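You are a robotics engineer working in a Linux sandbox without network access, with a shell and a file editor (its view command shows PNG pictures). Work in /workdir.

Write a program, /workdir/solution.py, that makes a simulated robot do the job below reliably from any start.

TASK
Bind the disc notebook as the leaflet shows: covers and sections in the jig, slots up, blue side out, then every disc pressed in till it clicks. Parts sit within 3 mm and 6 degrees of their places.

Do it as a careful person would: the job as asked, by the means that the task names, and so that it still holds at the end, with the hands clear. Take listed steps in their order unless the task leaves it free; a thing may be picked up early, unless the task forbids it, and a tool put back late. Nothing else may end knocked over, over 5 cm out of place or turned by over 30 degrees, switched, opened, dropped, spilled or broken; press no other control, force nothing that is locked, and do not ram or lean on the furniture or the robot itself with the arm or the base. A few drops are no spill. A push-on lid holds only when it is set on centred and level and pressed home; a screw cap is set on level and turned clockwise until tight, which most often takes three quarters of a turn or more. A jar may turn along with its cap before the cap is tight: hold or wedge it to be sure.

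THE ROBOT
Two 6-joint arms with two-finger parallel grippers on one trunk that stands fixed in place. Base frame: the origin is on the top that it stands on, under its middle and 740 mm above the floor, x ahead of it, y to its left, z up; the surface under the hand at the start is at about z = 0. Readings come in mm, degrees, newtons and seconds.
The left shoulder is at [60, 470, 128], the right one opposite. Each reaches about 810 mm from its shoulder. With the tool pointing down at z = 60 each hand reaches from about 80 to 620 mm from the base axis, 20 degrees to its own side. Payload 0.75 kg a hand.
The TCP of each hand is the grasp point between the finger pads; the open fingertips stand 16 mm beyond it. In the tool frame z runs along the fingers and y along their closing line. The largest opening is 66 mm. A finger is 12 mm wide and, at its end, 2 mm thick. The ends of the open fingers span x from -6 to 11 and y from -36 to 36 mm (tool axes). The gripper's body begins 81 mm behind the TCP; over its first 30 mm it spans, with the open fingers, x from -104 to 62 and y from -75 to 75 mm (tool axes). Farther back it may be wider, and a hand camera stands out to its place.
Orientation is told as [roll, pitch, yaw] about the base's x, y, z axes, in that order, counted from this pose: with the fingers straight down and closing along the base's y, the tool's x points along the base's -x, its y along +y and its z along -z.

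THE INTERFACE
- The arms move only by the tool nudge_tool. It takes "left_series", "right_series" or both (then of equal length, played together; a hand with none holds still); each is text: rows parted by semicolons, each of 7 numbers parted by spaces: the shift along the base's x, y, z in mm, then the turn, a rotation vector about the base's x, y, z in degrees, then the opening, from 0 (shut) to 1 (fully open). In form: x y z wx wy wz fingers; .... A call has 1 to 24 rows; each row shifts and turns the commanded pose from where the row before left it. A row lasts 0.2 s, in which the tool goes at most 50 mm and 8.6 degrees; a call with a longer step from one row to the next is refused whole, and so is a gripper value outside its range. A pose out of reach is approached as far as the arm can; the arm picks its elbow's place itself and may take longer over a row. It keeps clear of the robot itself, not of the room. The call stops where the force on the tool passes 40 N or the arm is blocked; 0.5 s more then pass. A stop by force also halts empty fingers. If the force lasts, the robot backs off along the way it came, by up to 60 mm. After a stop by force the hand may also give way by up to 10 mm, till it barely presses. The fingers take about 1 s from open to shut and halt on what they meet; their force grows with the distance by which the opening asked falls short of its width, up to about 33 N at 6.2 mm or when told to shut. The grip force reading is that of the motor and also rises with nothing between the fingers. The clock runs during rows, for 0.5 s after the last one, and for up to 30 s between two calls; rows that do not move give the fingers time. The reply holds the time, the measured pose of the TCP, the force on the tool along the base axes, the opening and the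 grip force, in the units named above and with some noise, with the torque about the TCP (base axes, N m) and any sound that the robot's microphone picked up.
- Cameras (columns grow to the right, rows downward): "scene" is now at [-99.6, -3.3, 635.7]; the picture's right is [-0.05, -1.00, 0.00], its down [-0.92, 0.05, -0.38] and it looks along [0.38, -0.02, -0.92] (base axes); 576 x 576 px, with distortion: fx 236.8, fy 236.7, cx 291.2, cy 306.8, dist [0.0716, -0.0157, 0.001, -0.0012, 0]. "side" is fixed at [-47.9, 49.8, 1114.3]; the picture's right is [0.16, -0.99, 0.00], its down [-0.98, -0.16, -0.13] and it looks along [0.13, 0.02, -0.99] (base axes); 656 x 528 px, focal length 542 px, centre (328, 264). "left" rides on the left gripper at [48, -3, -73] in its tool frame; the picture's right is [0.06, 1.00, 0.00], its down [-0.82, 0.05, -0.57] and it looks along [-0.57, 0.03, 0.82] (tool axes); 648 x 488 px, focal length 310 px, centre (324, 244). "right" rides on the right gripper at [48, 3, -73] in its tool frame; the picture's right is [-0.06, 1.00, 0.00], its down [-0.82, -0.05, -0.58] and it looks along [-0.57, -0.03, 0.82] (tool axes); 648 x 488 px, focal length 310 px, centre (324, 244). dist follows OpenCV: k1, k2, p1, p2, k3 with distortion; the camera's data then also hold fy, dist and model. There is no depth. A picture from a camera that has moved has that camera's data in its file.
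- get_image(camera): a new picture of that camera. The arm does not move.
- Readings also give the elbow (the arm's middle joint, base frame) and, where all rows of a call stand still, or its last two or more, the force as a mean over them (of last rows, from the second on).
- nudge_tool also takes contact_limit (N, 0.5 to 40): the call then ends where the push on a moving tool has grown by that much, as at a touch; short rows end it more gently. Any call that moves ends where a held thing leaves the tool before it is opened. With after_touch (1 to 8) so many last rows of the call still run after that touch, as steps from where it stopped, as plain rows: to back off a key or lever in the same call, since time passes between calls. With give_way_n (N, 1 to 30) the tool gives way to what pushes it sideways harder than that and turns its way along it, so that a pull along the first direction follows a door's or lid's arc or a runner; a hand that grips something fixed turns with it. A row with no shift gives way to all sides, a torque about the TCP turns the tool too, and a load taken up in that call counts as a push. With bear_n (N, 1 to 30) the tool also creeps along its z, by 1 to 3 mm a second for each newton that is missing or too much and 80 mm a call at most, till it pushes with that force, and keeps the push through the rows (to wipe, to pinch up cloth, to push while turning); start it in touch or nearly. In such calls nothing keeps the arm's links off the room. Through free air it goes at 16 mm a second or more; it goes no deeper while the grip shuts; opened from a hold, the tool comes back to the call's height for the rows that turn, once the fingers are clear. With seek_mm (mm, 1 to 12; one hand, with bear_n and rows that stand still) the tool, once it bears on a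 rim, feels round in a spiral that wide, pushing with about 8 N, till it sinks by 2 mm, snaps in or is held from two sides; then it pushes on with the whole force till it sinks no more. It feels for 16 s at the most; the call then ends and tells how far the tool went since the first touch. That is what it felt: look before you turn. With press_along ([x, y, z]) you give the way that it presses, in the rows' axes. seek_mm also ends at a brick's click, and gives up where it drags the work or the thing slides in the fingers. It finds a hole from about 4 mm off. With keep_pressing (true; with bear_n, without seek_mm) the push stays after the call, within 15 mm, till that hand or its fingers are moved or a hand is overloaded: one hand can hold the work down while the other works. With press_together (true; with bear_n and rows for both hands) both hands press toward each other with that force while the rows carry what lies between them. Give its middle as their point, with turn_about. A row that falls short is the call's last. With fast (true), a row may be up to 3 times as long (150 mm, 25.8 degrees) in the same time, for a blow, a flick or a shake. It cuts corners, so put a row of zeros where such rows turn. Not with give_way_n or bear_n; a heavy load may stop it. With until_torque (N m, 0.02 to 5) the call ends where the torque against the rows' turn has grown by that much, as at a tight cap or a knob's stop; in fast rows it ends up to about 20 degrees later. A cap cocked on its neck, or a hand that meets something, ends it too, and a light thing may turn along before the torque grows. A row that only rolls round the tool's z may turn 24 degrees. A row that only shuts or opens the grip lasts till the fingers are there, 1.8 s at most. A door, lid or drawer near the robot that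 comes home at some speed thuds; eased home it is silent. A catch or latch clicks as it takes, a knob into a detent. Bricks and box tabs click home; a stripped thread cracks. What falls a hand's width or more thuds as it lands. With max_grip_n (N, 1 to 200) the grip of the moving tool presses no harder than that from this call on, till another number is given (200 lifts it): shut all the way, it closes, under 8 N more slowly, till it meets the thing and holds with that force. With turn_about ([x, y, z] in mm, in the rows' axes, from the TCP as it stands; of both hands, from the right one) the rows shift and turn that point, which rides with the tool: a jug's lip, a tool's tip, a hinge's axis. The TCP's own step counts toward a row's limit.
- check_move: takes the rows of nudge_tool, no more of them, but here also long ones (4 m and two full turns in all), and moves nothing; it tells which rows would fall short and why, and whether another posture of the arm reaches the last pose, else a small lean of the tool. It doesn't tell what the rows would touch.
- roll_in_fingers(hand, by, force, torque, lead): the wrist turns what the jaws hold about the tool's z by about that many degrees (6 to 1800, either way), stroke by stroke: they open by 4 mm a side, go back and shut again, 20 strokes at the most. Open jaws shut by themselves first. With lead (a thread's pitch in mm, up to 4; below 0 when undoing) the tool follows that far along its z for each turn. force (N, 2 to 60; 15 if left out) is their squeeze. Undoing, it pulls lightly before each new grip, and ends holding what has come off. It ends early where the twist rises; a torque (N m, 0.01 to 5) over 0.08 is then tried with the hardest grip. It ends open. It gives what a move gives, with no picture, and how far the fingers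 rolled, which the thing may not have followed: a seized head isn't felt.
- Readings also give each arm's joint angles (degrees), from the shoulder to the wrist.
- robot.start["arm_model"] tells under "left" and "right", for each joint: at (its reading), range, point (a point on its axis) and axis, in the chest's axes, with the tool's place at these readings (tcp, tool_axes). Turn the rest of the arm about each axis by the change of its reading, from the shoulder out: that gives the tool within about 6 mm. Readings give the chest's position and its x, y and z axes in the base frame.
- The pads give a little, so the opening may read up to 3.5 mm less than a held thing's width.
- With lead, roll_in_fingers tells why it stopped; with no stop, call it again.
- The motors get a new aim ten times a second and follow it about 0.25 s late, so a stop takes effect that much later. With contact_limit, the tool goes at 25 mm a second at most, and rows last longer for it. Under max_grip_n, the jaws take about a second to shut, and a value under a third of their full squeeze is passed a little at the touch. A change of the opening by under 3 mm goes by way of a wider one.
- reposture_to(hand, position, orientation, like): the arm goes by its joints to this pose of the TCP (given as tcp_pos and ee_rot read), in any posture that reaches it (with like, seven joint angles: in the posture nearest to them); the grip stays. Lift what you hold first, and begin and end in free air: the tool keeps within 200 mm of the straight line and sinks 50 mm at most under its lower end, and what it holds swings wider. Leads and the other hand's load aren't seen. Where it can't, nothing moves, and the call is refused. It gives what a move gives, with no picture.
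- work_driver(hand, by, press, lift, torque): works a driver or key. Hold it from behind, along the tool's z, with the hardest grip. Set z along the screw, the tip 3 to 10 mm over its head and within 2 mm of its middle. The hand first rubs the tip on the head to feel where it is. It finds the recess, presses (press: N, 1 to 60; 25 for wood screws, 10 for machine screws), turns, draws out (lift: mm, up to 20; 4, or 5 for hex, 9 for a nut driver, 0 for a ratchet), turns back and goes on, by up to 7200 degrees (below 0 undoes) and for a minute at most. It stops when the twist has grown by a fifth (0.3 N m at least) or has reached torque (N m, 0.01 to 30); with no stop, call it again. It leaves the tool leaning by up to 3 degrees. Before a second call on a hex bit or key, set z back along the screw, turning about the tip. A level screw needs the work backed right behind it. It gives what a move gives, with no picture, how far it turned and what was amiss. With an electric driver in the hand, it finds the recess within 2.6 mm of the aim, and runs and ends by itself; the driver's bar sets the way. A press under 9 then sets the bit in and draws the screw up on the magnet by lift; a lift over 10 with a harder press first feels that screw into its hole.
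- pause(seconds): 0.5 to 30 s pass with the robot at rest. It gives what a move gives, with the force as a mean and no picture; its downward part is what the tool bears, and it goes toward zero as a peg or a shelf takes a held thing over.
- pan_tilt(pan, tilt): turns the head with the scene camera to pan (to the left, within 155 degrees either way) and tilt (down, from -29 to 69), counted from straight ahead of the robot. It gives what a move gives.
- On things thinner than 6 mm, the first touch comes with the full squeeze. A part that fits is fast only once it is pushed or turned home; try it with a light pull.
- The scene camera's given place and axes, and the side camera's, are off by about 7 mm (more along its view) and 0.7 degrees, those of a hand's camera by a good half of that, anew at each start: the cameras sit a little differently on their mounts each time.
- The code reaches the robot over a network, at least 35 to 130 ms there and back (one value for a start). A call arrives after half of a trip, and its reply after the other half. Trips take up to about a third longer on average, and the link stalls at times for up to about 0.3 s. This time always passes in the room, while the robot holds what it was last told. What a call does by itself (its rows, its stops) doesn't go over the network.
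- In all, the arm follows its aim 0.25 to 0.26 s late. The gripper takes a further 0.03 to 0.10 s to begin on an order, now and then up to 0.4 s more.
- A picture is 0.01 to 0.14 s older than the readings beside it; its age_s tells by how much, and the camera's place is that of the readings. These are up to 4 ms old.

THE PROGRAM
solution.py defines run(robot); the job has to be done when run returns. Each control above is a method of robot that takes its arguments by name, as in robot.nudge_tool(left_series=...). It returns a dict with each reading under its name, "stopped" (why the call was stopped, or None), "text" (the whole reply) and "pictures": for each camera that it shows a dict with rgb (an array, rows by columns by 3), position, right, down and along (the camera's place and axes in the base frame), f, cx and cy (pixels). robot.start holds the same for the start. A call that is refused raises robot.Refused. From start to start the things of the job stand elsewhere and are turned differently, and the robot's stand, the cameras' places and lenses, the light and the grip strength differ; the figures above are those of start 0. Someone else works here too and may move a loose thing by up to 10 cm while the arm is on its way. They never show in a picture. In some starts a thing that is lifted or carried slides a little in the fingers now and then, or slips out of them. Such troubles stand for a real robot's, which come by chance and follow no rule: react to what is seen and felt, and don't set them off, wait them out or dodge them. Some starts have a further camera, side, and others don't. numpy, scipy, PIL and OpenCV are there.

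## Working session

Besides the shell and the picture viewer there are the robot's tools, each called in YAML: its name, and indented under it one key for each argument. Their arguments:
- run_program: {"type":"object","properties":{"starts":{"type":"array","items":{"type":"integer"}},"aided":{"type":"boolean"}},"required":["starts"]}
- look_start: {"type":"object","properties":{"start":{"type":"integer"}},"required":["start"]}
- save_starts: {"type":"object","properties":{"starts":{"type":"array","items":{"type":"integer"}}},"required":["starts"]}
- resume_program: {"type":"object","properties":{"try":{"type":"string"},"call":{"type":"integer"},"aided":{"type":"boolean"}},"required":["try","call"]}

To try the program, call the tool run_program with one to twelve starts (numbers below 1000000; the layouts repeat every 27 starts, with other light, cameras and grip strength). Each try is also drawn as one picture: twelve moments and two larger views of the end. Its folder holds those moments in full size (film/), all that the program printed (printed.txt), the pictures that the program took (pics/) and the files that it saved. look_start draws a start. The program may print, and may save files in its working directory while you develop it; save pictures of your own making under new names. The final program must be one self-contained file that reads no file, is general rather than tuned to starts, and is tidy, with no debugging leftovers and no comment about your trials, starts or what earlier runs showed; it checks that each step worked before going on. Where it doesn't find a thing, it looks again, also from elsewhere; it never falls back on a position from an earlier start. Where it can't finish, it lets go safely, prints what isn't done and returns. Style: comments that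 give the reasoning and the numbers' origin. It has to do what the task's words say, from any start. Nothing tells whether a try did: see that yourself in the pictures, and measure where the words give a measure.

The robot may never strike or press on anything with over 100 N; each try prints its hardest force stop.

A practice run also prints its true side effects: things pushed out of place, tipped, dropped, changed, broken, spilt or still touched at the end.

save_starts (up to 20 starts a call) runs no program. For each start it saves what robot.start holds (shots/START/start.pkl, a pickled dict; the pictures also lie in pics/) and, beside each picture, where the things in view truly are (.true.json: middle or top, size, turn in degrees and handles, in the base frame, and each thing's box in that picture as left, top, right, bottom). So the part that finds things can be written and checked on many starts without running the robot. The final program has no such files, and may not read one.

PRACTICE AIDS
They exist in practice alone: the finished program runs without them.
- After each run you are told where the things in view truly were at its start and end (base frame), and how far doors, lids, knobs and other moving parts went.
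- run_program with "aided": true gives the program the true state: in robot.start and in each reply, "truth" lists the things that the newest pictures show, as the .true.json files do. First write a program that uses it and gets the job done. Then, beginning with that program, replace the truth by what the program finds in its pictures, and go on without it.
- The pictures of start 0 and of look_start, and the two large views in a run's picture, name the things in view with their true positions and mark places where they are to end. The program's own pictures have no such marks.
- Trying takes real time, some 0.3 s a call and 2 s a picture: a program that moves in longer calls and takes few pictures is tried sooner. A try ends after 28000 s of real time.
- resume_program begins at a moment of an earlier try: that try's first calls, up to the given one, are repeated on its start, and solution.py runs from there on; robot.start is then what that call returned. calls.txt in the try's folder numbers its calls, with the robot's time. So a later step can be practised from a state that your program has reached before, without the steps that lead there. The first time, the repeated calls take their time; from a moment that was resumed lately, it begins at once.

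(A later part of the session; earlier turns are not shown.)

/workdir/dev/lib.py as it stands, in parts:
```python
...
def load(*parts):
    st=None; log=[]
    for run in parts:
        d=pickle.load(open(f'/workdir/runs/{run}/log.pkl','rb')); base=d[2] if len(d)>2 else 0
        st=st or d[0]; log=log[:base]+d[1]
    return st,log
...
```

View /workdir/pics/z.png

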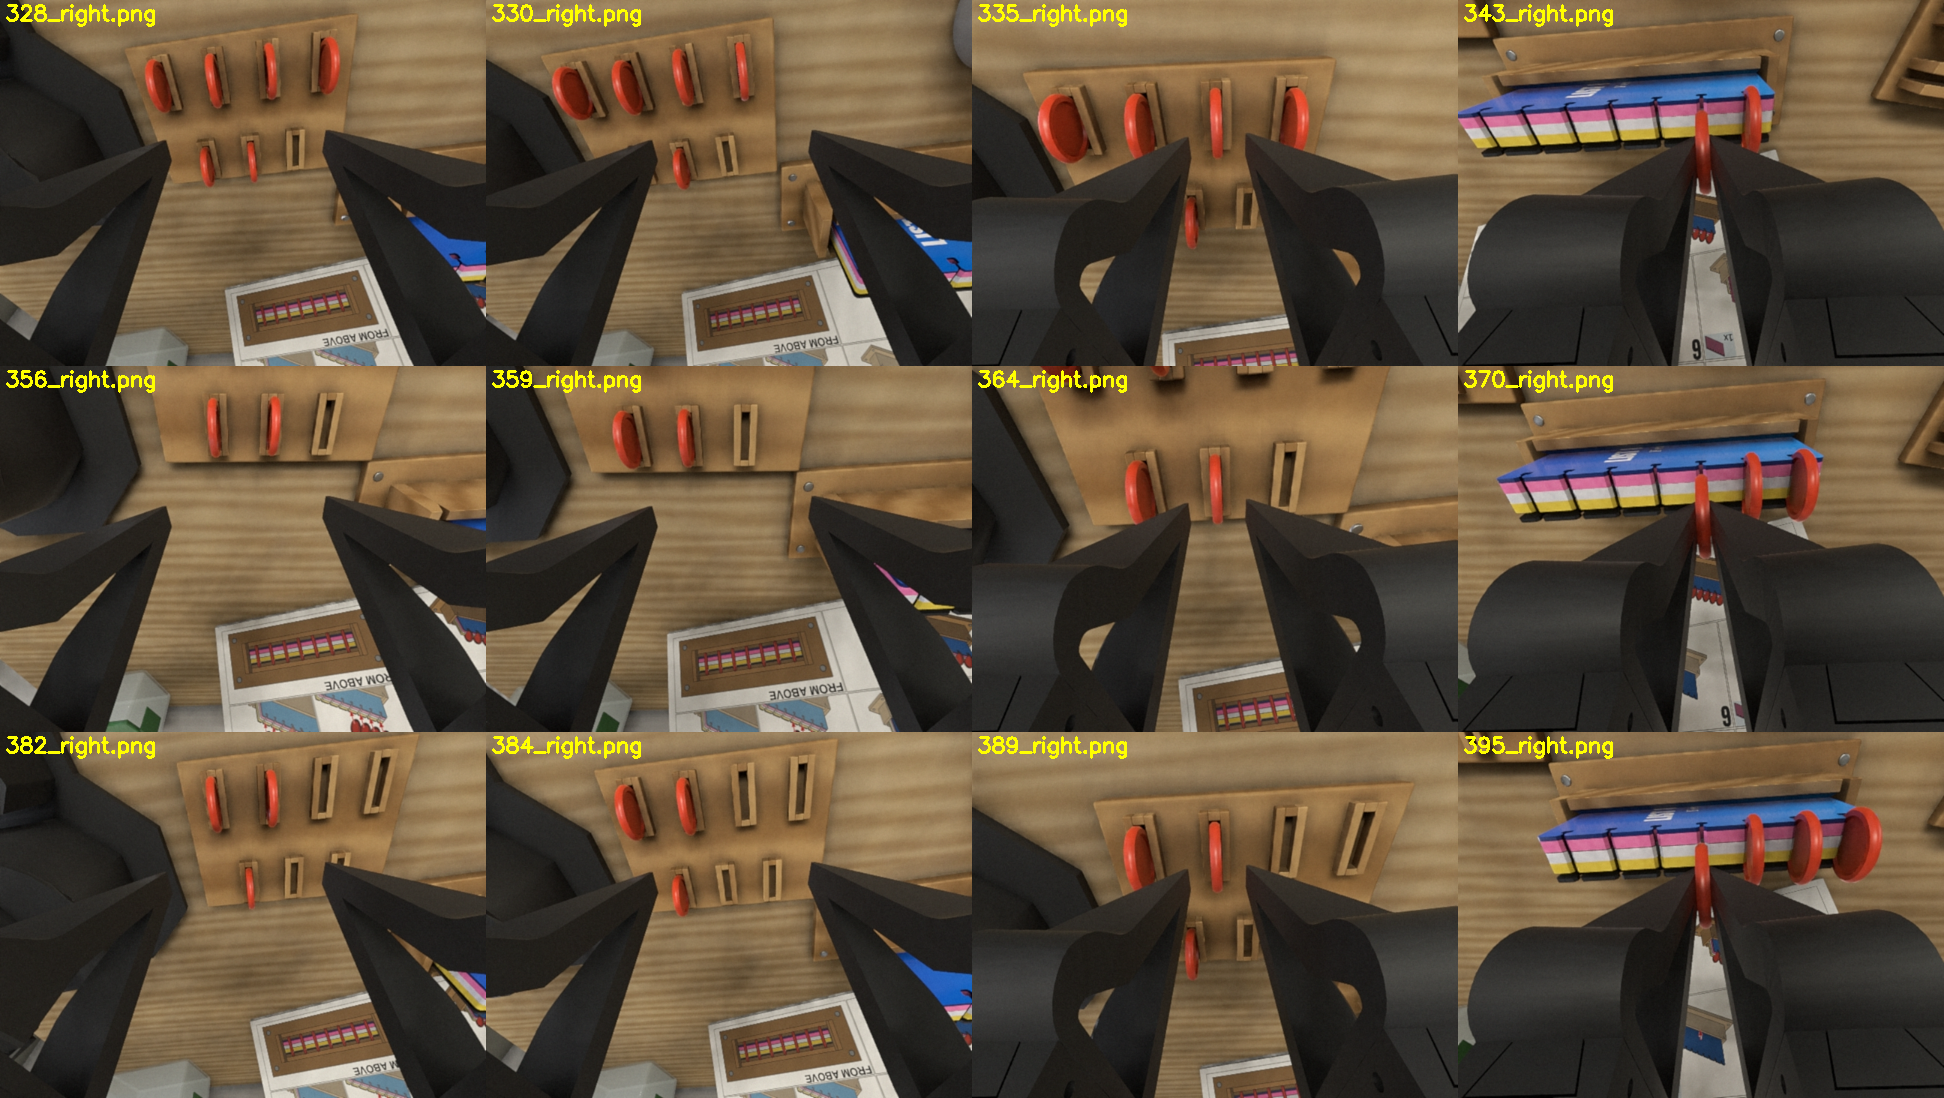

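```bash
cd /workdir && cat dev/m3.py; cat dev/m1.py; cat dev/mk.sh; cat dev/devlib.py 2>/dev/null | head -80; ls dev; cat src/b_things.py
```

```text
def main(robot):
    b=resumed(Bench,robot,'023_start1005',47); arm=b.disc_arm
    for h in (25,45,70,95,120,135,60):
        order = sorted(b.pockets, key=lambda number: -b.room(b.pocket(number)[:3, 3]))
        number=order[0]
        grip=b.hover_over_disc(number)
        arm.lower(grip,step=8); arm.take(5); b.pockets.remove(number)
        out=grip@pose((0,0,-14))
        arm.move(out,raised(out,h-14),step=20)
        arm.grip(6.5); arm.grip(12)
        b.rise(arm); arm.opening=66
        arm.move(b.stand@tool_pose((0,0,220),(0,1) if b.stand[0,1]>0 else (0,-1)))
        arm.look()
        print('h',h,'pocket',b.pocket(number)[:3,3],[x[2].get('heard') for x in LOG[-8:] if x[2].get('heard')])
        for t in LOG[-1][2]['truth']:
            if 'binding' in t['name']: print('   ',t['centre'],t['yaw'],t['tilt'],t['foot_top_z'],end=';')
        print()
def main(robot):
    final_run(robot)
#!/bin/bash
# usage: mk.sh main.py  -> development build in solution.py
cd /workdir; (cat src/[a-y]_*.py; sed 's/^def run(/def final_run(/' src/z_run.py; cat dev/wrap.py $1) > solution.py; python3 -m py_compile solution.py
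aims.py
ba0.py
base.py
build.sh
cal1.pkl
cal1.py
cal2.pkl
cal2.py
cal3.py
cases.py
ed.py
final.py
fing.py
fing2.py
fr.py
held.pkl
kin.py
lag.pkl
layouts.pkl
lib.py
m1.py
m2.py
m3.py
mk.sh
mont.py
sum.py
t_col.py
t_disc.py
t_fr.py
t_hand.py
t_held.py
t_jig.py
t_lag.py
t_lock.py
t_near.py
t_order.py
t_post.py
t_rack.py
t_rack2.py
t_rackfit.py
t_reach.py
t_scale.py
t_scene.py
t_sheet.py
t_stand.py
t_survey.py
t_x.py
things.pkl
trk.py
v1.py
wrap.py
zoom.py

# -------------------------------------------------------------------- things
# Sizes are measured on the parts themselves. The jig's frame lies on the table under its middle:
# x along the slot, y across it, z up.

PLATE = (125.0, 45.0, 10.0)         # half length, half width and top of the jig's base plate
SLOT = (89.8, 12.6, 53.0)           # half length, half width and top of the slot's straight part
MOUTH = (94.7, 17.5, 65.5)          # the same where the lead-ins end, at the jig's top
WALL = (101.6, 24.5)                # half length and half width over the walls
SCREWS = np.array([(a * 114.2, b * 31.9, 11.6) for a in (1, -1) for b in (1, -1)])
SCREW_RADIUS = 4.0
FLOOR = 12.0                        # the slot's floor

SHEET_HALF, SHEET_HEIGHT = 89.0, 100.0
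NOTCHES = 25.0 * np.arange(-3, 4)   # the seven slots along a sheet's top edge
# The leaflet's steps 2 to 6, from the back of the notebook to its front, with their thickness.
SHEETS = {'black': 2.0, 'yellow': 6.0, 'white': 6.0, 'pink': 6.0, 'blue': 2.0}
TOP = FLOOR + SHEET_HEIGHT          # the sheets' top edges, in the jig and in the rack alike
RACK_PITCH = 45.0                   # the spacing of the rack's bays
RACK_PLATE = (69.5, 114.5, 11.0)    # half length, half width and top of the rack's base plate
FIN = (59.6, 7.75, 41.5)            # half length, width and top of the fins, which stand 1 mm off their sheet

DISC_RADIUS, DISC_THICKNESS = 18.0, 5.0
DISC_HEIGHT, SEAT = 32.0, TOP + 7   # a disc's middle in the stand, and at the bottom of a notch
# The stand's pockets: a row of four and a row of three, with the discs' axes along the rows.
POCKETS = np.array([(x, -35.0, DISC_HEIGHT) for x in (-60, -20, 20, 60)]
                   + [(x, 35.0, DISC_HEIGHT) for x in (-40, 0, 40)])
STAND = (85.0, 62.0, 22.0)          # half length, half width and top of the stand


def jig_shape():
    (px, py, pz), (sx, sy, sz), (mx, my, top), (wx, wy) = PLATE, SLOT, MOUTH, WALL
    edges, solids = [], [box((-px, px), (-py, py), (0, pz))]
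    for a in (1, -1):
        solids.append(solid([(a * x, y, z) for y in (wy, -wy)
                             for x, z in ((sx, pz), (wx, pz), (wx, top), (mx, top), (sx, sz))]))
        solids.append(solid([(x, a * y, z) for x in (sx, -sx)
                             for y, z in ((sy, pz), (wy, pz), (wy, top), (my, top), (sy, sz))]))
        edges += [[(a * x, -y, z), (a * x, y, z)]
                  for x, y, z in (PLATE, (wx, wy, top), (mx, wy, top), (wx, wy, pz), (sx, wy, sz))]
        edges += [[(-x, a * y, z), (x, a * y, z)] for x, y, z in (PLATE, (sx, wy, top), (sx, my, top), (wx, wy, pz))]
        for b in (1, -1):
            corners = [(wx, wy, pz), (wx, wy, top), (mx, wy, top), (sx, wy, sz), (sx, wy, top), (sx, my, top),
                       SLOT, (sx, sy, sz - 20)]
            edges += path(np.array(corners) * (a, b, 1))
    for screw in SCREWS:
        edges += path(screw + ring(SCREW_RADIUS, 8))
    return Shape(edges, solids)


def finger_shape():
    """The outline of the open fingers, in the tool frame: tip, far edge and near edge."""
    edges = []
    for s in (-1, 1):
        edges += [[(7.75, s * 33, TIP), (-2.3, s * 33, TIP)], [(-2.3, s * 33, TIP), (-9.5, s * 33, TIP - 45)],
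                  [(7.75, s * 34, TIP), (13.5, s * 39.3, TIP - 22)]]
    return Shape(edges, spacing=1.0)


def sheet_parts(colour, middle=0.0, top=0.0):
    """A sheet's edges and solids, with the middle of its slotted edge at y = middle and z = top."""
    faces, bottom = (middle - SHEETS[colour] / 2, middle + SHEETS[colour] / 2), top - SHEET_HEIGHT
    edges, stops = [], np.r_[-SHEET_HALF, NOTCHES, SHEET_HALF]
    for y in faces:
        edges += [[(a + 1, y, top), (b - 1, y, top)] for a, b in zip(stops, stops[1:])]
        edges += path([(-SHEET_HALF, y, top - 3), (-SHEET_HALF, y, bottom), (SHEET_HALF, y, bottom),
                       (SHEET_HALF, y, top - 3)])
    return edges, [box((-SHEET_HALF, SHEET_HALF), faces, (bottom, top))]


def rack_shape(bays, colours):
    """The rack (bays: each colour's bay number) with the sheets of the given colours in it."""
    (px, py, pz), (fx, width, fz) = RACK_PLATE, FIN
    blocks = [((-px, px), (-py, py), (0, pz))]
    for colour, side in itertools.product(bays, (1, -1)):
        inner = RACK_PITCH * bays[colour] + side * (SHEETS[colour] / 2 + 1)
        blocks.append(((-fx, fx), (inner, inner + side * width), (pz, fz)))
    edges = [edge for xs, ys, zs in blocks for edge in path(lattice(xs, ys, zs[1:])[[0, 1, 3, 2, 0]].tolist())]
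    solids = [box(*block) for block in blocks]
    for colour in colours:
        sheet_edges, sheet_solids = sheet_parts(colour, RACK_PITCH * bays[colour], TOP)
        solids += sheet_solids
        if SHEETS[colour] > 3:      # the thin covers lean by 2 degrees, to either side
            edges += sheet_edges
    return Shape(edges, solids, spacing=5.0)


class DiscShape(Shape):
    """A disc about its x axis. Its rim is rounded, so only its silhouette has firm edges."""

    def __init__(self):
        circle, half = np.roll(ring(DISC_RADIUS - 0.3, 24), 1, axis=1), np.array([DISC_THICKNESS / 2 - 0.2, 0, 0])
        super().__init__(path(circle + half) + path(circle - half), [solid(np.r_[circle + half, circle - half])])
        rim = np.repeat(circle[:-1], 2, axis=0) + np.tile([0.4 * half, -0.4 * half], (24, 1))
        self.points = np.r_[self.points, rim]
        self.directions = np.r_[self.directions, np.tile([1.0, 0, 0], (len(rim), 1))]

    def outline(self, view, T, others=()):
        seen, pixels, normals = super().outline(view, T, others)
        hull = cv2.convexHull(view.project(carry(T, self.points)).astype(np.float32))
        on = np.array([cv2.pointPolygonTest(hull, tuple(map(float, p)), True) < 0.3 for p in pixels], bool)
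        return seen[on], pixels[on], normals[on]


JIG = jig_shape()
DISC = DiscShape()
DISC_CROWN = lattice([0], (-8, -4, 0, 4, 8), (11, 14))           # points within a disc, clear of the stand
SHEET = {colour: Shape(*sheet_parts(colour), spacing=3.0) for colour in SHEETS}
TABS = lattice(np.r_[-84, NOTCHES[1:] - 12.5, 84], [0], [0])      # a sheet's top edge between its notches
STAND_BODY = box((-STAND[0], STAND[0]), (-STAND[1], STAND[1]), (0, STAND[2] + 2))
FINGERS = finger_shape()
# A finger's extent along the tool's x, and outward from its pad, at its tip and at its root.
FINGER_SECTIONS = [((-2.3, 7.75), (0, 1.5), TIP), ((-25, 29), (0, 21), TIP - 80)]
GRIPPER_BODY = box((-104, 75), (-75, 75), (-220, -70))
```

```bash
cd /workdir && cat src/e_job.py src/f_sheets.py src/z_run.py
```

```text
# ------------------------------------------------------------------- the job

TRAVEL = 235.0      # TCP height for long moves: over the sheets, and the hand's body over the leaflet (265 mm)
CARRY = TOP + 22    # a carried sheet's lower edge
GRIP_DEPTH = 25.0   # how far the fingertips reach down a sheet: well past its notches, 11 mm deep
ROOMY = 168.0       # from this far off the base's axis the hand fits over a disc with little or no tilt
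# The lean keeps the wrist within reach when a sheet is held high over the jig.
SHEET_GRIP = tips_at((0, 0, -GRIP_DEPTH), (-1, 0), 18)


def disc_grip(lean=0.0):
    """The fingertips go 2 mm past a disc's middle, and so stay 5 mm above the sheets."""
    return tips_at((0, 0, -2), (0, 1), lean)


class Bench:
    """The two arms and what is known of the things on the table.

    The jig's frame is turned so that its x points to the rack's end of it, and the rack's x points
    the same way.
    """

    def __init__(self, robot):
        self.link = Link(robot)
        self.arms = {side: Arm(self.link, side) for side in ('left', 'right')}
        self.sightings = []
        self.jig = self.rack = self.stand = self.bays = self.sheet_side = self.disc_side = None
        self.front = None                       # the side of the jig (+1 or -1 along y) that blue will face
        self.watch = np.eye(4)                  # corrects the watching hand's camera to the jig
        self.stacked = []
        self.pockets = list(range(len(POCKETS)))
        self.bound = []
        self.slid = np.zeros(3)                 # how far the hand has slid the stand
        self.pack = np.zeros(2)                 # the white section's top edge in the jig's frame, as last seen
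        self.source = None                      # the tool's pose where the held part was taken, and the lift that frees it
        self.last_pocket = None

    @property
    def sheet_arm(self):
        return self.arms[self.sheet_side]

    @property
    def disc_arm(self):
        return self.arms[self.disc_side]

    @property
    def outward(self):
        """The jig's side (+1 or -1 along y) that is away from the robot."""
        return np.sign(self.jig[0, 1])

    def at_jig(self, position, ahead, lean=0.0):
        """A tool pose given in the jig's frame."""
        return self.jig @ tool_pose(position, ahead, lean)

    def rise(self, arm):
        """Straight up, until the hand and what it holds are above the sheets."""
        arm.move(raised(arm.planned(), max(TRAVEL - 12 - arm.planned()[2, 3], 0)), step=20)

    def park(self, arm):
        """Up, then out to the arm's own side, where it hides nothing from the head."""
        if arm.planned()[2, 3] < TRAVEL - 20:
            self.rise(arm)
        arm.move(tool_pose((260, 440 if arm.side == 'left' else -440, TRAVEL + 30), (1, 0)), step=45)

    def head_views(self):
        """The head's view straight ahead and, for as long as the caller goes on, to the sides."""
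        for pan, tilt in ((0, 68), (30, 68), (-30, 68), (0, 55), (60, 68), (-60, 68)):
            if np.abs(np.subtract(self.link.now['head pan, tilt'], (pan, tilt))).max() > 2:
                self.link.call('pan_tilt', pan=pan, tilt=tilt)
            yield View(self.link.picture('scene'))

    def survey(self):
        """Find the jig, the rack and the stand, and share out the work between the arms."""
        for arm in self.arms.values():
            arm.anchor()
            self.park(arm)
        best = [(0.0,)] * 3     # for each of them, its best match as a share of a sure one, and what was found
        for view in self.head_views():
            jig = jig_candidates(view)[0]
            rack, bays, coloured = find_rack(view, list(SHEETS))
            stand, red = find_stand([view], self.pockets)
            found = (edge_evidence(view, JIG, jig) / 0.5, jig), (coloured / 0.55, rack, bays), (red / 0.8, stand)
            best = [max(pair, key=lambda item: item[0]) for pair in zip(best, found)]
            note('survey', [item[0] for item in found], bays)
            if min(item[0] for item in best) > 1:
                break
        if min(item[0] for item in best) < 0.6:
            raise Unfinished('the jig, the sheets and the discs were not all found')
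        (_, jig), (_, self.rack, self.bays), (_, self.stand) = best
        self.jig = upright(*jig[:2, 3], 0, yaw_of(jig))
        self.sheet_side, self.disc_side = ('left', 'right')[::1 if self.rack[1, 3] > self.stand[1, 3] else -1]
        if carry(inverse(self.jig), self.rack[:3, 3])[0] < 0:
            self.jig = self.jig @ upright(0, 0, 0, 180)
        if self.rack[:3, 0] @ self.jig[:3, 0] < 0:
            self.rack = self.rack @ upright(0, 0, 0, 180)
            self.bays = {colour: -bay for colour, bay in self.bays.items()}

    def sight_jig(self, arm, goal):
        """Look at the jig from a pose, and keep the sighting if its edges fit."""
        arm.move(goal)
        view = arm.look()
        fit = lock_on_jig(view, self.jig)
        note('sight', fit.share)
        if fit.share > 0.68:
            self.sightings.append((arm.side, arm.joints(), inverse(view.T) @ fit.T, fit.covariance))

    def calibrate(self, arm, end, first_picture):
        """Look at the jig from several poses over the arm's own end of it (+1 or -1 along x)."""
        pictures = [first_picture, self.link.picture(arm.side)]
        arm.move(self.at_jig((end * 150, 0, TRAVEL + 15), (-end, 0)), step=45)
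        pictures.append(self.link.picture(arm.side))
        arm.move(self.at_jig((end * 90, 0, 220), (-end, 0)))
        pictures.append(self.link.picture(arm.side))
        arm.mount = arm.fitted_mount = fit_mount(pictures, arm.mount)
        outward = self.outward
        # Place along and across the jig, height, swing to the side and lean: like the poses of the work.
        looks = [self.at_jig((end * along, outward * across, z), (-end, outward * sideways), lean)
                 for along, across, z, sideways, lean in
                 ((90, 0, 220, 0, 0), (110, 30, 190, -0.25, 10), (70, 0, 175, 0.25, -8), (140, 15, 190, 0, 24),
                  (60, 20, 185, -0.1, 0), (85, 0, 175, 0.1, 5))]
        if arm is self.disc_arm:
            looks += [self.at_jig((end * along, outward * across, z), (0, outward))
                      for along, across, z in ((40, 0, 200), (-40, 10, 180), (0, 25, 170))]
        for rise in (0, 12, 24):
            for goal in looks:
                self.sight_jig(arm, raised(goal, rise))
            while self.sightings:
                self.jig, misfit = adjust(self.arms, self.sightings, self.jig)
                note('jig', self.jig[:2, 3], yaw_of(self.jig), misfit, arm.zeros, gap(arm.fitted_mount, arm.mount))
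                if misfit.max() < 2.5:
                    break
                del self.sightings[np.argmax(misfit)]
            if sum(side == arm.side for side, *_ in self.sightings) >= len(looks) - 1:
                arm.move(self.at_jig((end * 200, outward * 15, 230), (-end, 0)))
                return
        raise Unfinished(f'the {arm.side} hand did not get a clear sight of the jig')

    # ---------------------------------------------------------------- sheets

    def in_rack(self):
        return [colour for colour in SHEETS if colour not in self.stacked]

    def bay(self, colour):
        return self.rack @ pose((0, RACK_PITCH * self.bays[colour], TOP))

    def seek_rack(self):
        """Find the rack again, from the head, after someone has moved it."""
        self.park(self.sheet_arm)
        for view in self.head_views():
            rack, _, fit = find_rack(view, self.in_rack(), self.bays, (self.rack, 120, 40))
            note('seek rack', rack[:2, 3], yaw_of(rack), fit)
            if fit > 0.35:
                self.rack = rack
                break
        self.sheet_arm.move(self.rack @ tool_pose((60, 0, TRAVEL), (-1, 0)), step=45)

    def sight_rack(self, bay, aside):
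        """Look into the rack from `aside` mm to both sides of a bay, and fit its pose. Returns the two views."""
        arm, left = self.sheet_arm, self.in_rack()
        arm.opening = FULL_OPENING
        for _ in range(4):
            views = []
            for y in (aside, -aside):
                arm.move(self.rack @ tool_pose((60, RACK_PITCH * bay + y, TOP + 83), (-1, 0)))
                views.append(arm.look())
            for shift, angle in ((24, 8), (110, 32)):
                starts = [find_rack(view, left, self.bays, (self.rack, shift, angle))[0] for view in views]
                fit = best_track(views, rack_shape(self.bays, left), starts + [self.rack], (6, 6, 0.7, 0.3, 0.3, 3),
                                 (3, 3, 0, 0, 0, 1), 0.75, tries=10)
                if fit.share > 0.65:        # the many parallel edges give a wrong pose a share of up to a half
                    break
            note('rack', fit.T[:3, 3], yaw_of(fit.T), fit.share)
            if fit.share > 0.45:
                self.rack = upright(*fit.T[:2, 3], 0, yaw_of(fit.T))
                return views
            self.seek_rack()
        raise Unfinished('the rack was not found')

    def read_rack(self):
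        """Tell from close by which sheet stands in which bay, and which way the blue side faces."""
        views = self.sight_rack(0, 25)
        solids = placed(self.rack, rack_shape(self.bays, SHEETS).solids)
        face = lattice(np.arange(-80, 81, 10), [3.5], (-15, -25, -35))

        def inward(bay):
            return -1 if bay > 0 else 1

        def match(colour, bay, points):
            return colour_at(views, colour, carry(self.rack, points * (1, inward(bay), 1) + (0, RACK_PITCH * bay, TOP)),
                             solids)

        # The blue cover's inside is as pale as the white section, so the top edges count as well.
        scores = [[match(colour, bay, face) + match(colour, bay, TABS) for bay in range(-2, 3)] for colour in SHEETS]
        self.bays = dict(zip(SHEETS, (linear_sum_assignment(scores, maximize=True)[1] - 2).tolist()))
        self.front = inward(self.bays['blue']) * (1 if match('blue', self.bays['blue'], face) > 0.4 else -1)
        note('front', self.front, match('blue', self.bays['blue'], face), self.bays, np.array(scores).ravel())

    def sight_sheet(self, colour, aside):
        """A sheet's pose in the rack, stood upright, or None if it is not there."""
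        views = self.sight_rack(self.bays[colour], aside)
        # In its bay a sheet can lean by 2 degrees and slide lengthwise.
        starts = [self.bay(colour) @ pose((x, y, 0), turn((-0.6 * y, 0, 0)))
                  for x, y in ((0, 0), (0, 2.5), (0, -2.5), (15, 0), (-15, 0))]
        others = placed(self.rack, rack_shape(self.bays, [c for c in self.in_rack() if c != colour]).solids)
        fit = best_track(views, SHEET[colour], starts, (4, 3, 0.7, 2, 0.3, 0.7), (2, 2, 0, 1, 0, 0.3), 0.8,
                         others, tries=10, prior=self.bay(colour))
        match = colour_at(views, colour, carry(fit.T, TABS))
        note(colour, gap(np.eye(4), inverse(self.bay(colour)) @ fit.T), fit.share, match)
        return upright(*fit.T[:2, 3], TOP, yaw_of(fit.T)) if fit.share > 0.48 and match > 0.3 else None

    def hover_over_sheet(self, colour):
        """Bring the open fingers just above a sheet in the rack. Returns the pose in which to grip it."""
        arm = self.sheet_arm
        for aside in (18, 26, 12, 34):
            sheet = self.sight_sheet(colour, aside)
            if sheet is None:
                continue
            arm.opening = 36            # passes between the neighbours, 45 mm to either side
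            arm.move(raised(sheet, GRIP_DEPTH + 42) @ SHEET_GRIP)
            arm.settle(raised(sheet, GRIP_DEPTH + 14) @ SHEET_GRIP, 1.0)
            # One last look, in case the rack has been moved meanwhile.
            fit = track([arm.look()], rack_shape(self.bays, self.in_rack()), self.rack, (1.5, 1.5, 1, 0.5, 0.5, 0.7))
            note('last look', gap(self.rack, fit.T), fit.share)
            if fit.share > 0.5:
                return sheet @ SHEET_GRIP
            arm.move(raised(sheet, 90) @ SHEET_GRIP)
        raise Unfinished(f'the {colour} sheet was not found')

    def take_sheet(self, colour):
        arm = self.sheet_arm
        for _ in range(3):
            grip = self.hover_over_sheet(colour)
            if arm.lower(grip, step=10) and arm.take(SHEETS[colour]):
                note('taken', gap(grip, arm.pose()), arm.held_width)
                self.source = grip, CARRY - FLOOR
                arm.move(raised(grip, 45), raised(grip, CARRY - FLOOR), step=25)
                return
            note('missed', arm.reading('opening'))
            arm.grip(36)
            arm.move(raised(grip, 90))
        raise Unfinished(f'the {colour} sheet could not be gripped')

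    def take_post(self):
        """Put the disc hand where its camera sees the jig's front, and tie that camera to the jig."""
        arm, side = self.disc_arm, self.front
        arm.move(self.at_jig((-200, 150 * side, 230), (4, -3 * side), 10),
                 self.at_jig((-200, 150 * side, 115), (4, -3 * side), 27))
        fit = best_track([arm.look()], JIG, [self.jig], (3, 3, 3, 0.4, 0.4, 0.4), (2.5, 2.5, 2.5, 0.3, 0.3, 0.3), 0.8,
                         tries=20, prior=self.jig)
        note('post', gap(self.jig, fit.T), fit.share)
        self.watch = self.jig @ inverse(fit.T) if fit.share > 0.5 else np.eye(4)

    def watching(self):
        view = self.disc_arm.look()
        view.T = self.watch @ view.T
        return view

    def watch_sheet(self, view, colour, expected, starts, spread, kicks):
        """Track a sheet at the jig in a picture from the watching hand."""
        others = self.sheet_arm.solids()[:2] + placed(self.jig, JIG.solids)
        return best_track([view], SHEET[colour], starts, spread, kicks, 0.85, others, tries=25, prior=expected)

    def shows_face(self, view, colour):
        """Whether the foremost sheet in the jig has this colour, judged above the jig's wall."""
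        face = lattice(np.arange(-70, 71, 10), [0], (-18, -26, -34))
        return colour_at([view], colour, carry(self.in_slot(0, FLOOR), face)) > 0.35

    def sheet_grip(self, colour, grip):
        """The tool's pose on the held sheet as it is now: it can slide and turn between the pads."""
        view, expected = self.watching(), self.sheet_arm.pose() @ inverse(grip)
        for shifts in ([0], (0, -15, 15, -30, 30, -45, 45)):
            starts = [expected @ twist((x, 0, -slide, 0, tilt, 0))
                      for x, slide, tilt in lattice(shifts, (0, 7, 14, 21), (0, -6, 6))]
            fit = self.watch_sheet(view, colour, expected, starts, (10, 0.8, 10, 0.8, 10, 0.8), (5, 0, 5, 0, 5, 0))
            if fit.share > 0.7:
                break
        change = gap(np.eye(4), inverse(expected) @ fit.T)
        note('in hand', change, fit.share)
        return inverse(twist(change * (1, 0, 1, 0, 1, 0))) @ grip if fit.share > 0.6 else grip

    def in_slot(self, y, z, lean=0.0):
        """A sheet's pose with its lower edge at y (toward the front) and z, leaning back by `lean`."""
        return self.jig @ pose((0, self.front * y, z), turn((self.front * lean, 0, 0))) @ pose((0, 0, SHEET_HEIGHT))

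    def insert_sheet(self, colour):
        """Carry the held sheet to the jig and set it in front of the others."""
        arm, thickness, grip = self.sheet_arm, SHEETS[colour], SHEET_GRIP
        behind = sum(SHEETS[c] for c in self.stacked)
        tight, room = behind + thickness / 2 - SLOT[1], 2 * SLOT[1] - behind - thickness
        if behind:
            # It is let go where the rear fingertip is still above the sheets behind it.
            y, lean, drop = tight + min(0.7 * room, 6.5), 0.7, GRIP_DEPTH + 1
        else:
            # The first cover is too thin to stand, so it is left leaning on the rear wall.
            y, lean, drop = tight + 4.5, 3.5, 2
        # Across first and then along the slot, which keeps well away from the robot's post.
        along = max(carry(inverse(self.jig), arm.pose()[:3, 3])[0], 150)
        above = self.in_slot(tight + 9, CARRY)
        arm.move(above @ pose((along, 0, 0)) @ grip, above @ grip, step=25)
        for _ in range(3):
            grip = self.sheet_grip(colour, grip)
            arm.settle(self.in_slot(tight + 9, TOP + 8) @ grip, 1.0)
            if arm.lower(self.in_slot(tight + 8, TOP - 14) @ grip, 9):
                arm.move(self.in_slot(y + 1, MOUTH[2] + 16) @ grip, step=12)
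                grip = self.sheet_grip(colour, grip)
                arm.settle(self.in_slot(y, MOUTH[2] + 7) @ grip)
                depth = carry(grip, (PAD_X, 0, TIP))[2] + GRIP_DEPTH if behind else 0
                if arm.lower(self.in_slot(y, FLOOR + drop - depth, lean) @ grip):
                    note('lowered', gap(arm.planned(), arm.pose()), arm.reading('contact_force'))
                    self.stacked.append(colour)
                    arm.grip(thickness + 7)
                    arm.move(raised(arm.planned(), GRIP_DEPTH + 22), step=10)
                    return
            note('held up')
            arm.move(raised(arm.planned(), CARRY - carry(arm.planned() @ inverse(grip), (0, 0, -SHEET_HEIGHT))[2]),
                     above @ grip, step=15)
        raise Unfinished(f'the {colour} sheet would not go into the jig')

    def square_up(self, y):
        """Pinch the sheets in the jig together, which stands them upright with their middle at y."""
        arm = self.sheet_arm
        pinch = self.in_slot(y, FLOOR) @ SHEET_GRIP
        arm.opening = FULL_OPENING
        arm.move(raised(pinch, 50))
        arm.lower(raised(pinch, 8), 9)
        arm.settle(pinch, 0.5)
        arm.grip(0)
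        note('pinch', arm.reading('opening'), gap(pinch, arm.pose()))
        arm.grip(sum(SHEETS[c] for c in self.stacked) + 24)
        arm.move(raised(pinch, 55), step=12)

    def press_sheet(self, top):
        """Push down a sheet that has stuck, with the shut fingertips across its top edge. Returns the height felt."""
        arm = self.sheet_arm
        x, y, _ = carry(inverse(self.jig) @ top, (12.5, 0, 0))
        press = self.jig @ tips_at((x, y, TOP), (0, self.outward))
        height = top[2, 3] - TOP + 15
        arm.opening = 0
        arm.move(raised(arm.planned(), height), raised(press, height + 10))
        arm.settle(raised(press, height))
        arm.push(raised(press, -16), step=4)        # about 12 N
        felt = carry(arm.pose(), (PAD_X, 0, TIP))[2]
        note('felt', felt)
        arm.move(raised(press, 45), step=12)
        return felt

    def seat_sheet(self, colour):
        """Square up the pack, and see that its newest sheet is down and leaves the way in free."""
        pack = sum(SHEETS[c] for c in self.stacked)
        middle = 0.0 if len(self.stacked) == len(SHEETS) else pack / 2 - SLOT[1] + 0.8
        y = middle + (pack - SHEETS[colour]) / 2
        felt_down = False
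        for _ in range(5):
            if len(self.stacked) > 1:
                self.square_up(middle)
            starts = [self.in_slot(y + dy, FLOOR + dz, lean) for dy, lean in ((0, 0), (3, 6), (0, -5))
                      for dz in (0, 8, 18)]
            view = self.watching()
            fit = self.watch_sheet(view, colour, self.in_slot(y, FLOOR), starts, (1.5, 4, 5, 4, 1, 0.5),
                                   (0, 2, 4, 2, 0, 0))
            seen = fit.share > 0.57 and self.shows_face(view, colour)
            _, top_y, top_z = carry(inverse(self.jig), fit.T[:3, 3])
            note('seated', self.front * top_y - y, top_z, fit.share, seen)
            tr(self, 'cover', 0); tr(self, 'section', 0)
            # The camera gives the height to about 3 mm; where it is in doubt, the touch decides.
            if seen and top_z > TOP + (8 if felt_down else 3.5):
                felt_down = self.press_sheet(fit.T) < TOP + 3
            elif seen and (self.front * top_y < y + 5 or colour == 'blue'):
                return
            elif len(self.stacked) == 1:
                self.square_up(middle - 2)
        raise Unfinished(f'the {colour} sheet does not stand in its place')

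    def centre_pack(self):
        """Stand the white section over the slot's middle, since the discs take their places from it."""
        arm, aim = self.sheet_arm, 0.0
        for attempt in range(4):
            arm.opening = FULL_OPENING
            arm.move(self.at_jig((85, 0, 190), (-1, 0)))
            (_, y), fit = find_pack(arm.look(), self.jig, self.front, self.pack)
            y *= self.front
            note('pack', y, fit)
            if fit > 0.4 and abs(y) < 1.3 + 0.3 * attempt:
                return
            aim = np.clip(aim - 0.3 * y, -2.5, 2.5)
            self.square_up(aim)

    def place_sheet(self, colour):
        """Bring a sheet from the rack into the jig, starting afresh if the hand is stopped or loses it."""
        arm = self.sheet_arm
        for _ in range(4):
            try:
                if not arm.held_width:
                    self.take_sheet(colour)
                self.insert_sheet(colour)
            except Blocked:
                note('blocked')
                self.rise(arm)
            except Slipped:
                note('slipped')
                # It falls straight down: into the jig, or back into its bay, where the next try looks for it.
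                self.rise(arm)
                if self.shows_face(self.watching(), colour):
                    self.stacked.append(colour)
            if colour in self.stacked:
                return
        raise Unfinished(f'the {colour} sheet could not be brought into the jig')

    def stack_sheets(self):
        for colour in self.in_rack():
            self.place_sheet(colour)
            self.seat_sheet(colour)
            checkpoint(self, colour)
        self.centre_pack()
        self.park(self.sheet_arm)
        checkpoint(self, 'centred')


def run(robot):
    bench = Bench(robot)
    try:
        bench.bind()
    except (Unfinished, robot.Refused) as trouble:
        print(f'Not done: {trouble}. Sheets not in the jig: {", ".join(bench.in_rack()) or "none"}; '
              f'discs not pressed in: {len(NOTCHES) - len(bench.bound)}.')
    else:
        print('The notebook is bound: five sheets in order, blue side out, and seven discs clicked in.')
    finally:
        bench.withdraw()
```

```bash
cd /workdir && cat dev/wrap.py; cat dev/cases.py; python3 - <<'E'
import pickle
L=pickle.load(open('runs/026_start2020/log.pkl','rb'))
for i in range(292,299):
    n,a,r=L[i][:3]
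    print(i+1,n,{k:str(v)[:600] for k,v in a.items()})
    print('   ',{k:r.get(k) for k in ('time_s','right_tcp_pos','right_ee_rot','right_contact_force','right_ft_torque','right_opening','heard','stopped')})
E
```

```text
# ---- development wrapper
import pickle, os, time, traceback, sys
np.set_printoptions(precision=2,suppress=True,linewidth=200,floatmode='fixed')
LOG=[]; WALL=[time.time()]; BASE=[0]; CHECK={}
def note(*a):
    print(f'[{BASE[0]+len(LOG)}]',*[round(float(x),2) if isinstance(x,(float,np.floating)) else x for x in a])
class Logged:
    def __init__(s,robot): s._r=robot; s.start=robot.start; s.Refused=robot.Refused
    def __getattr__(s,name):
        def call(**k):
            try: r=getattr(s._r,name)(**k)
            except s.Refused as e:
                LOG.append((name,k,{'refused':str(e)})); note('REFUSED',name,e); raise
            LOG.append((name,k,r)); WALL.append(time.time())
            if r.get('stopped'): note('STOP',r['stopped'])
            for line in r.get('text','').split('\n'):
                if line.strip() and not line.startswith(('time_s','left','right','chest','head','taken','every row','stops so far','stopped in')): note('TEXT',line[:300])
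            return r
        return call
def _plain(o): return pickle.dumps({k:v for k,v in vars(o).items() if k not in('link','arms')})
def checkpoint(b,name=''):
    n=BASE[0]+len(LOG); note('CHECKPOINT',name,'wall',int(time.time()-WALL[0]),'sim',b.link.now['time_s'])
    CHECK[n]=(_plain(b),{s:_plain(a) for s,a in b.arms.items()},{k:v for k,v in b.link.now.items() if k!='pictures'})
def restore(cls,robot,state):
    b=cls.__new__(cls); b.link=Link(robot); b.link.now=state[2]; vars(b).update(pickle.loads(state[0])); b.arms={}
    for s,d in state[1].items():
        a=b.arms[s]=Arm.__new__(Arm); a.link=b.link; vars(a).update(pickle.loads(d))
    return b
def resumed(cls,robot,run,n):
    BASE[0]=n
    return restore(cls,robot,pickle.load(open(f'/workdir/runs/{run}/check.pkl','rb'))[n])
def run(robot):
    r=Logged(robot)
    try: main(r)
    except Exception: traceback.print_exc(file=sys.stdout,limit=-4); traceback.print_exc(file=_out)
    finally:
        pickle.dump((robot.start,LOG,BASE[0]),open('log.pkl','wb')); pickle.dump(CHECK,open('check.pkl','wb'))
def tr(b,name,near=None):
    for t in [x for x in LOG if 'truth' in x[2]][-1:] and [x for x in LOG if 'truth' in x[2]][-1][2]['truth']:
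        if name in t['name'] and (near is None or t['centre'][2]>near and np.linalg.norm(t['centre'][:2]-b.jig[:2,3])<100): note('   truth',t['name'],t['centre'],t['yaw'],t['tilt'],t['foot_top_z'])
import builtins
_out=open('notes.txt','w') if __name__!='__main__' else sys.stdout
def note(*a):
    print(f'[{BASE[0]+len(LOG)}]',*[round(float(x),2) if isinstance(x,(float,np.floating)) else x for x in a],file=_out,flush=True)
    if a[0] in ('STOP','REFUSED'): print(f'[{BASE[0]+len(LOG)}]',*a)
exec(open('/workdir/dev/lib.py').read())
import re
from multiprocessing import Pool
cv2.setNumThreads(1)
def note(*a): pass
RUNS=[os.path.basename(d) for d in sorted(glob.glob('/workdir/runs/02[235]_*'))]
def nums(s): return np.array([float(x) for x in re.findall(r'-?\d+\.\d+',s)])
class Run:
    def __init__(s,run):
        s.run=run; s.st,s.log=load(run); s.ck=pickle.load(open(f'/workdir/runs/{run}/check.pkl','rb'))
        s.notes=[(int(m.group(1)),m.group(2)) for m in (re.match(r'\[(\d+)\] (.*)',l) for l in open(f'/workdir/runs/{run}/notes.txt')) if m]
    def bench(s,n,after=False):
        k=min([k for k in s.ck if k>=n] or [max(s.ck)]) if after else max([k for k in s.ck if k<n] or [min(s.ck)])
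        return restore(Bench,Fake(None),s.ck[k])
    def views(s,b,n,count=1): 
        out=[view_at(b,s.log,k) for k in [k for k in pics_of(s.log) if k<=n][-count:]]
        return out
    def find(s,pat): return [(n,t) for n,t in s.notes if re.match(pat,t)]
def pmap(f,runs=None):
    with Pool(2) as p: 
        for r in p.imap(f,runs or RUNS): 
            if isinstance(r,str): print(r,flush=True)
            yield r
NOTES=[]
def note(*a): NOTES.append(a)
def stub(arm,views):
    it=iter(views); arm.look=lambda: next(it); arm.move=arm.settle=lambda *a,**k: NoneTraceback (most recent call last):
  File "<stdin>", line 4, in <module>
IndexError: tuple index out of range
```

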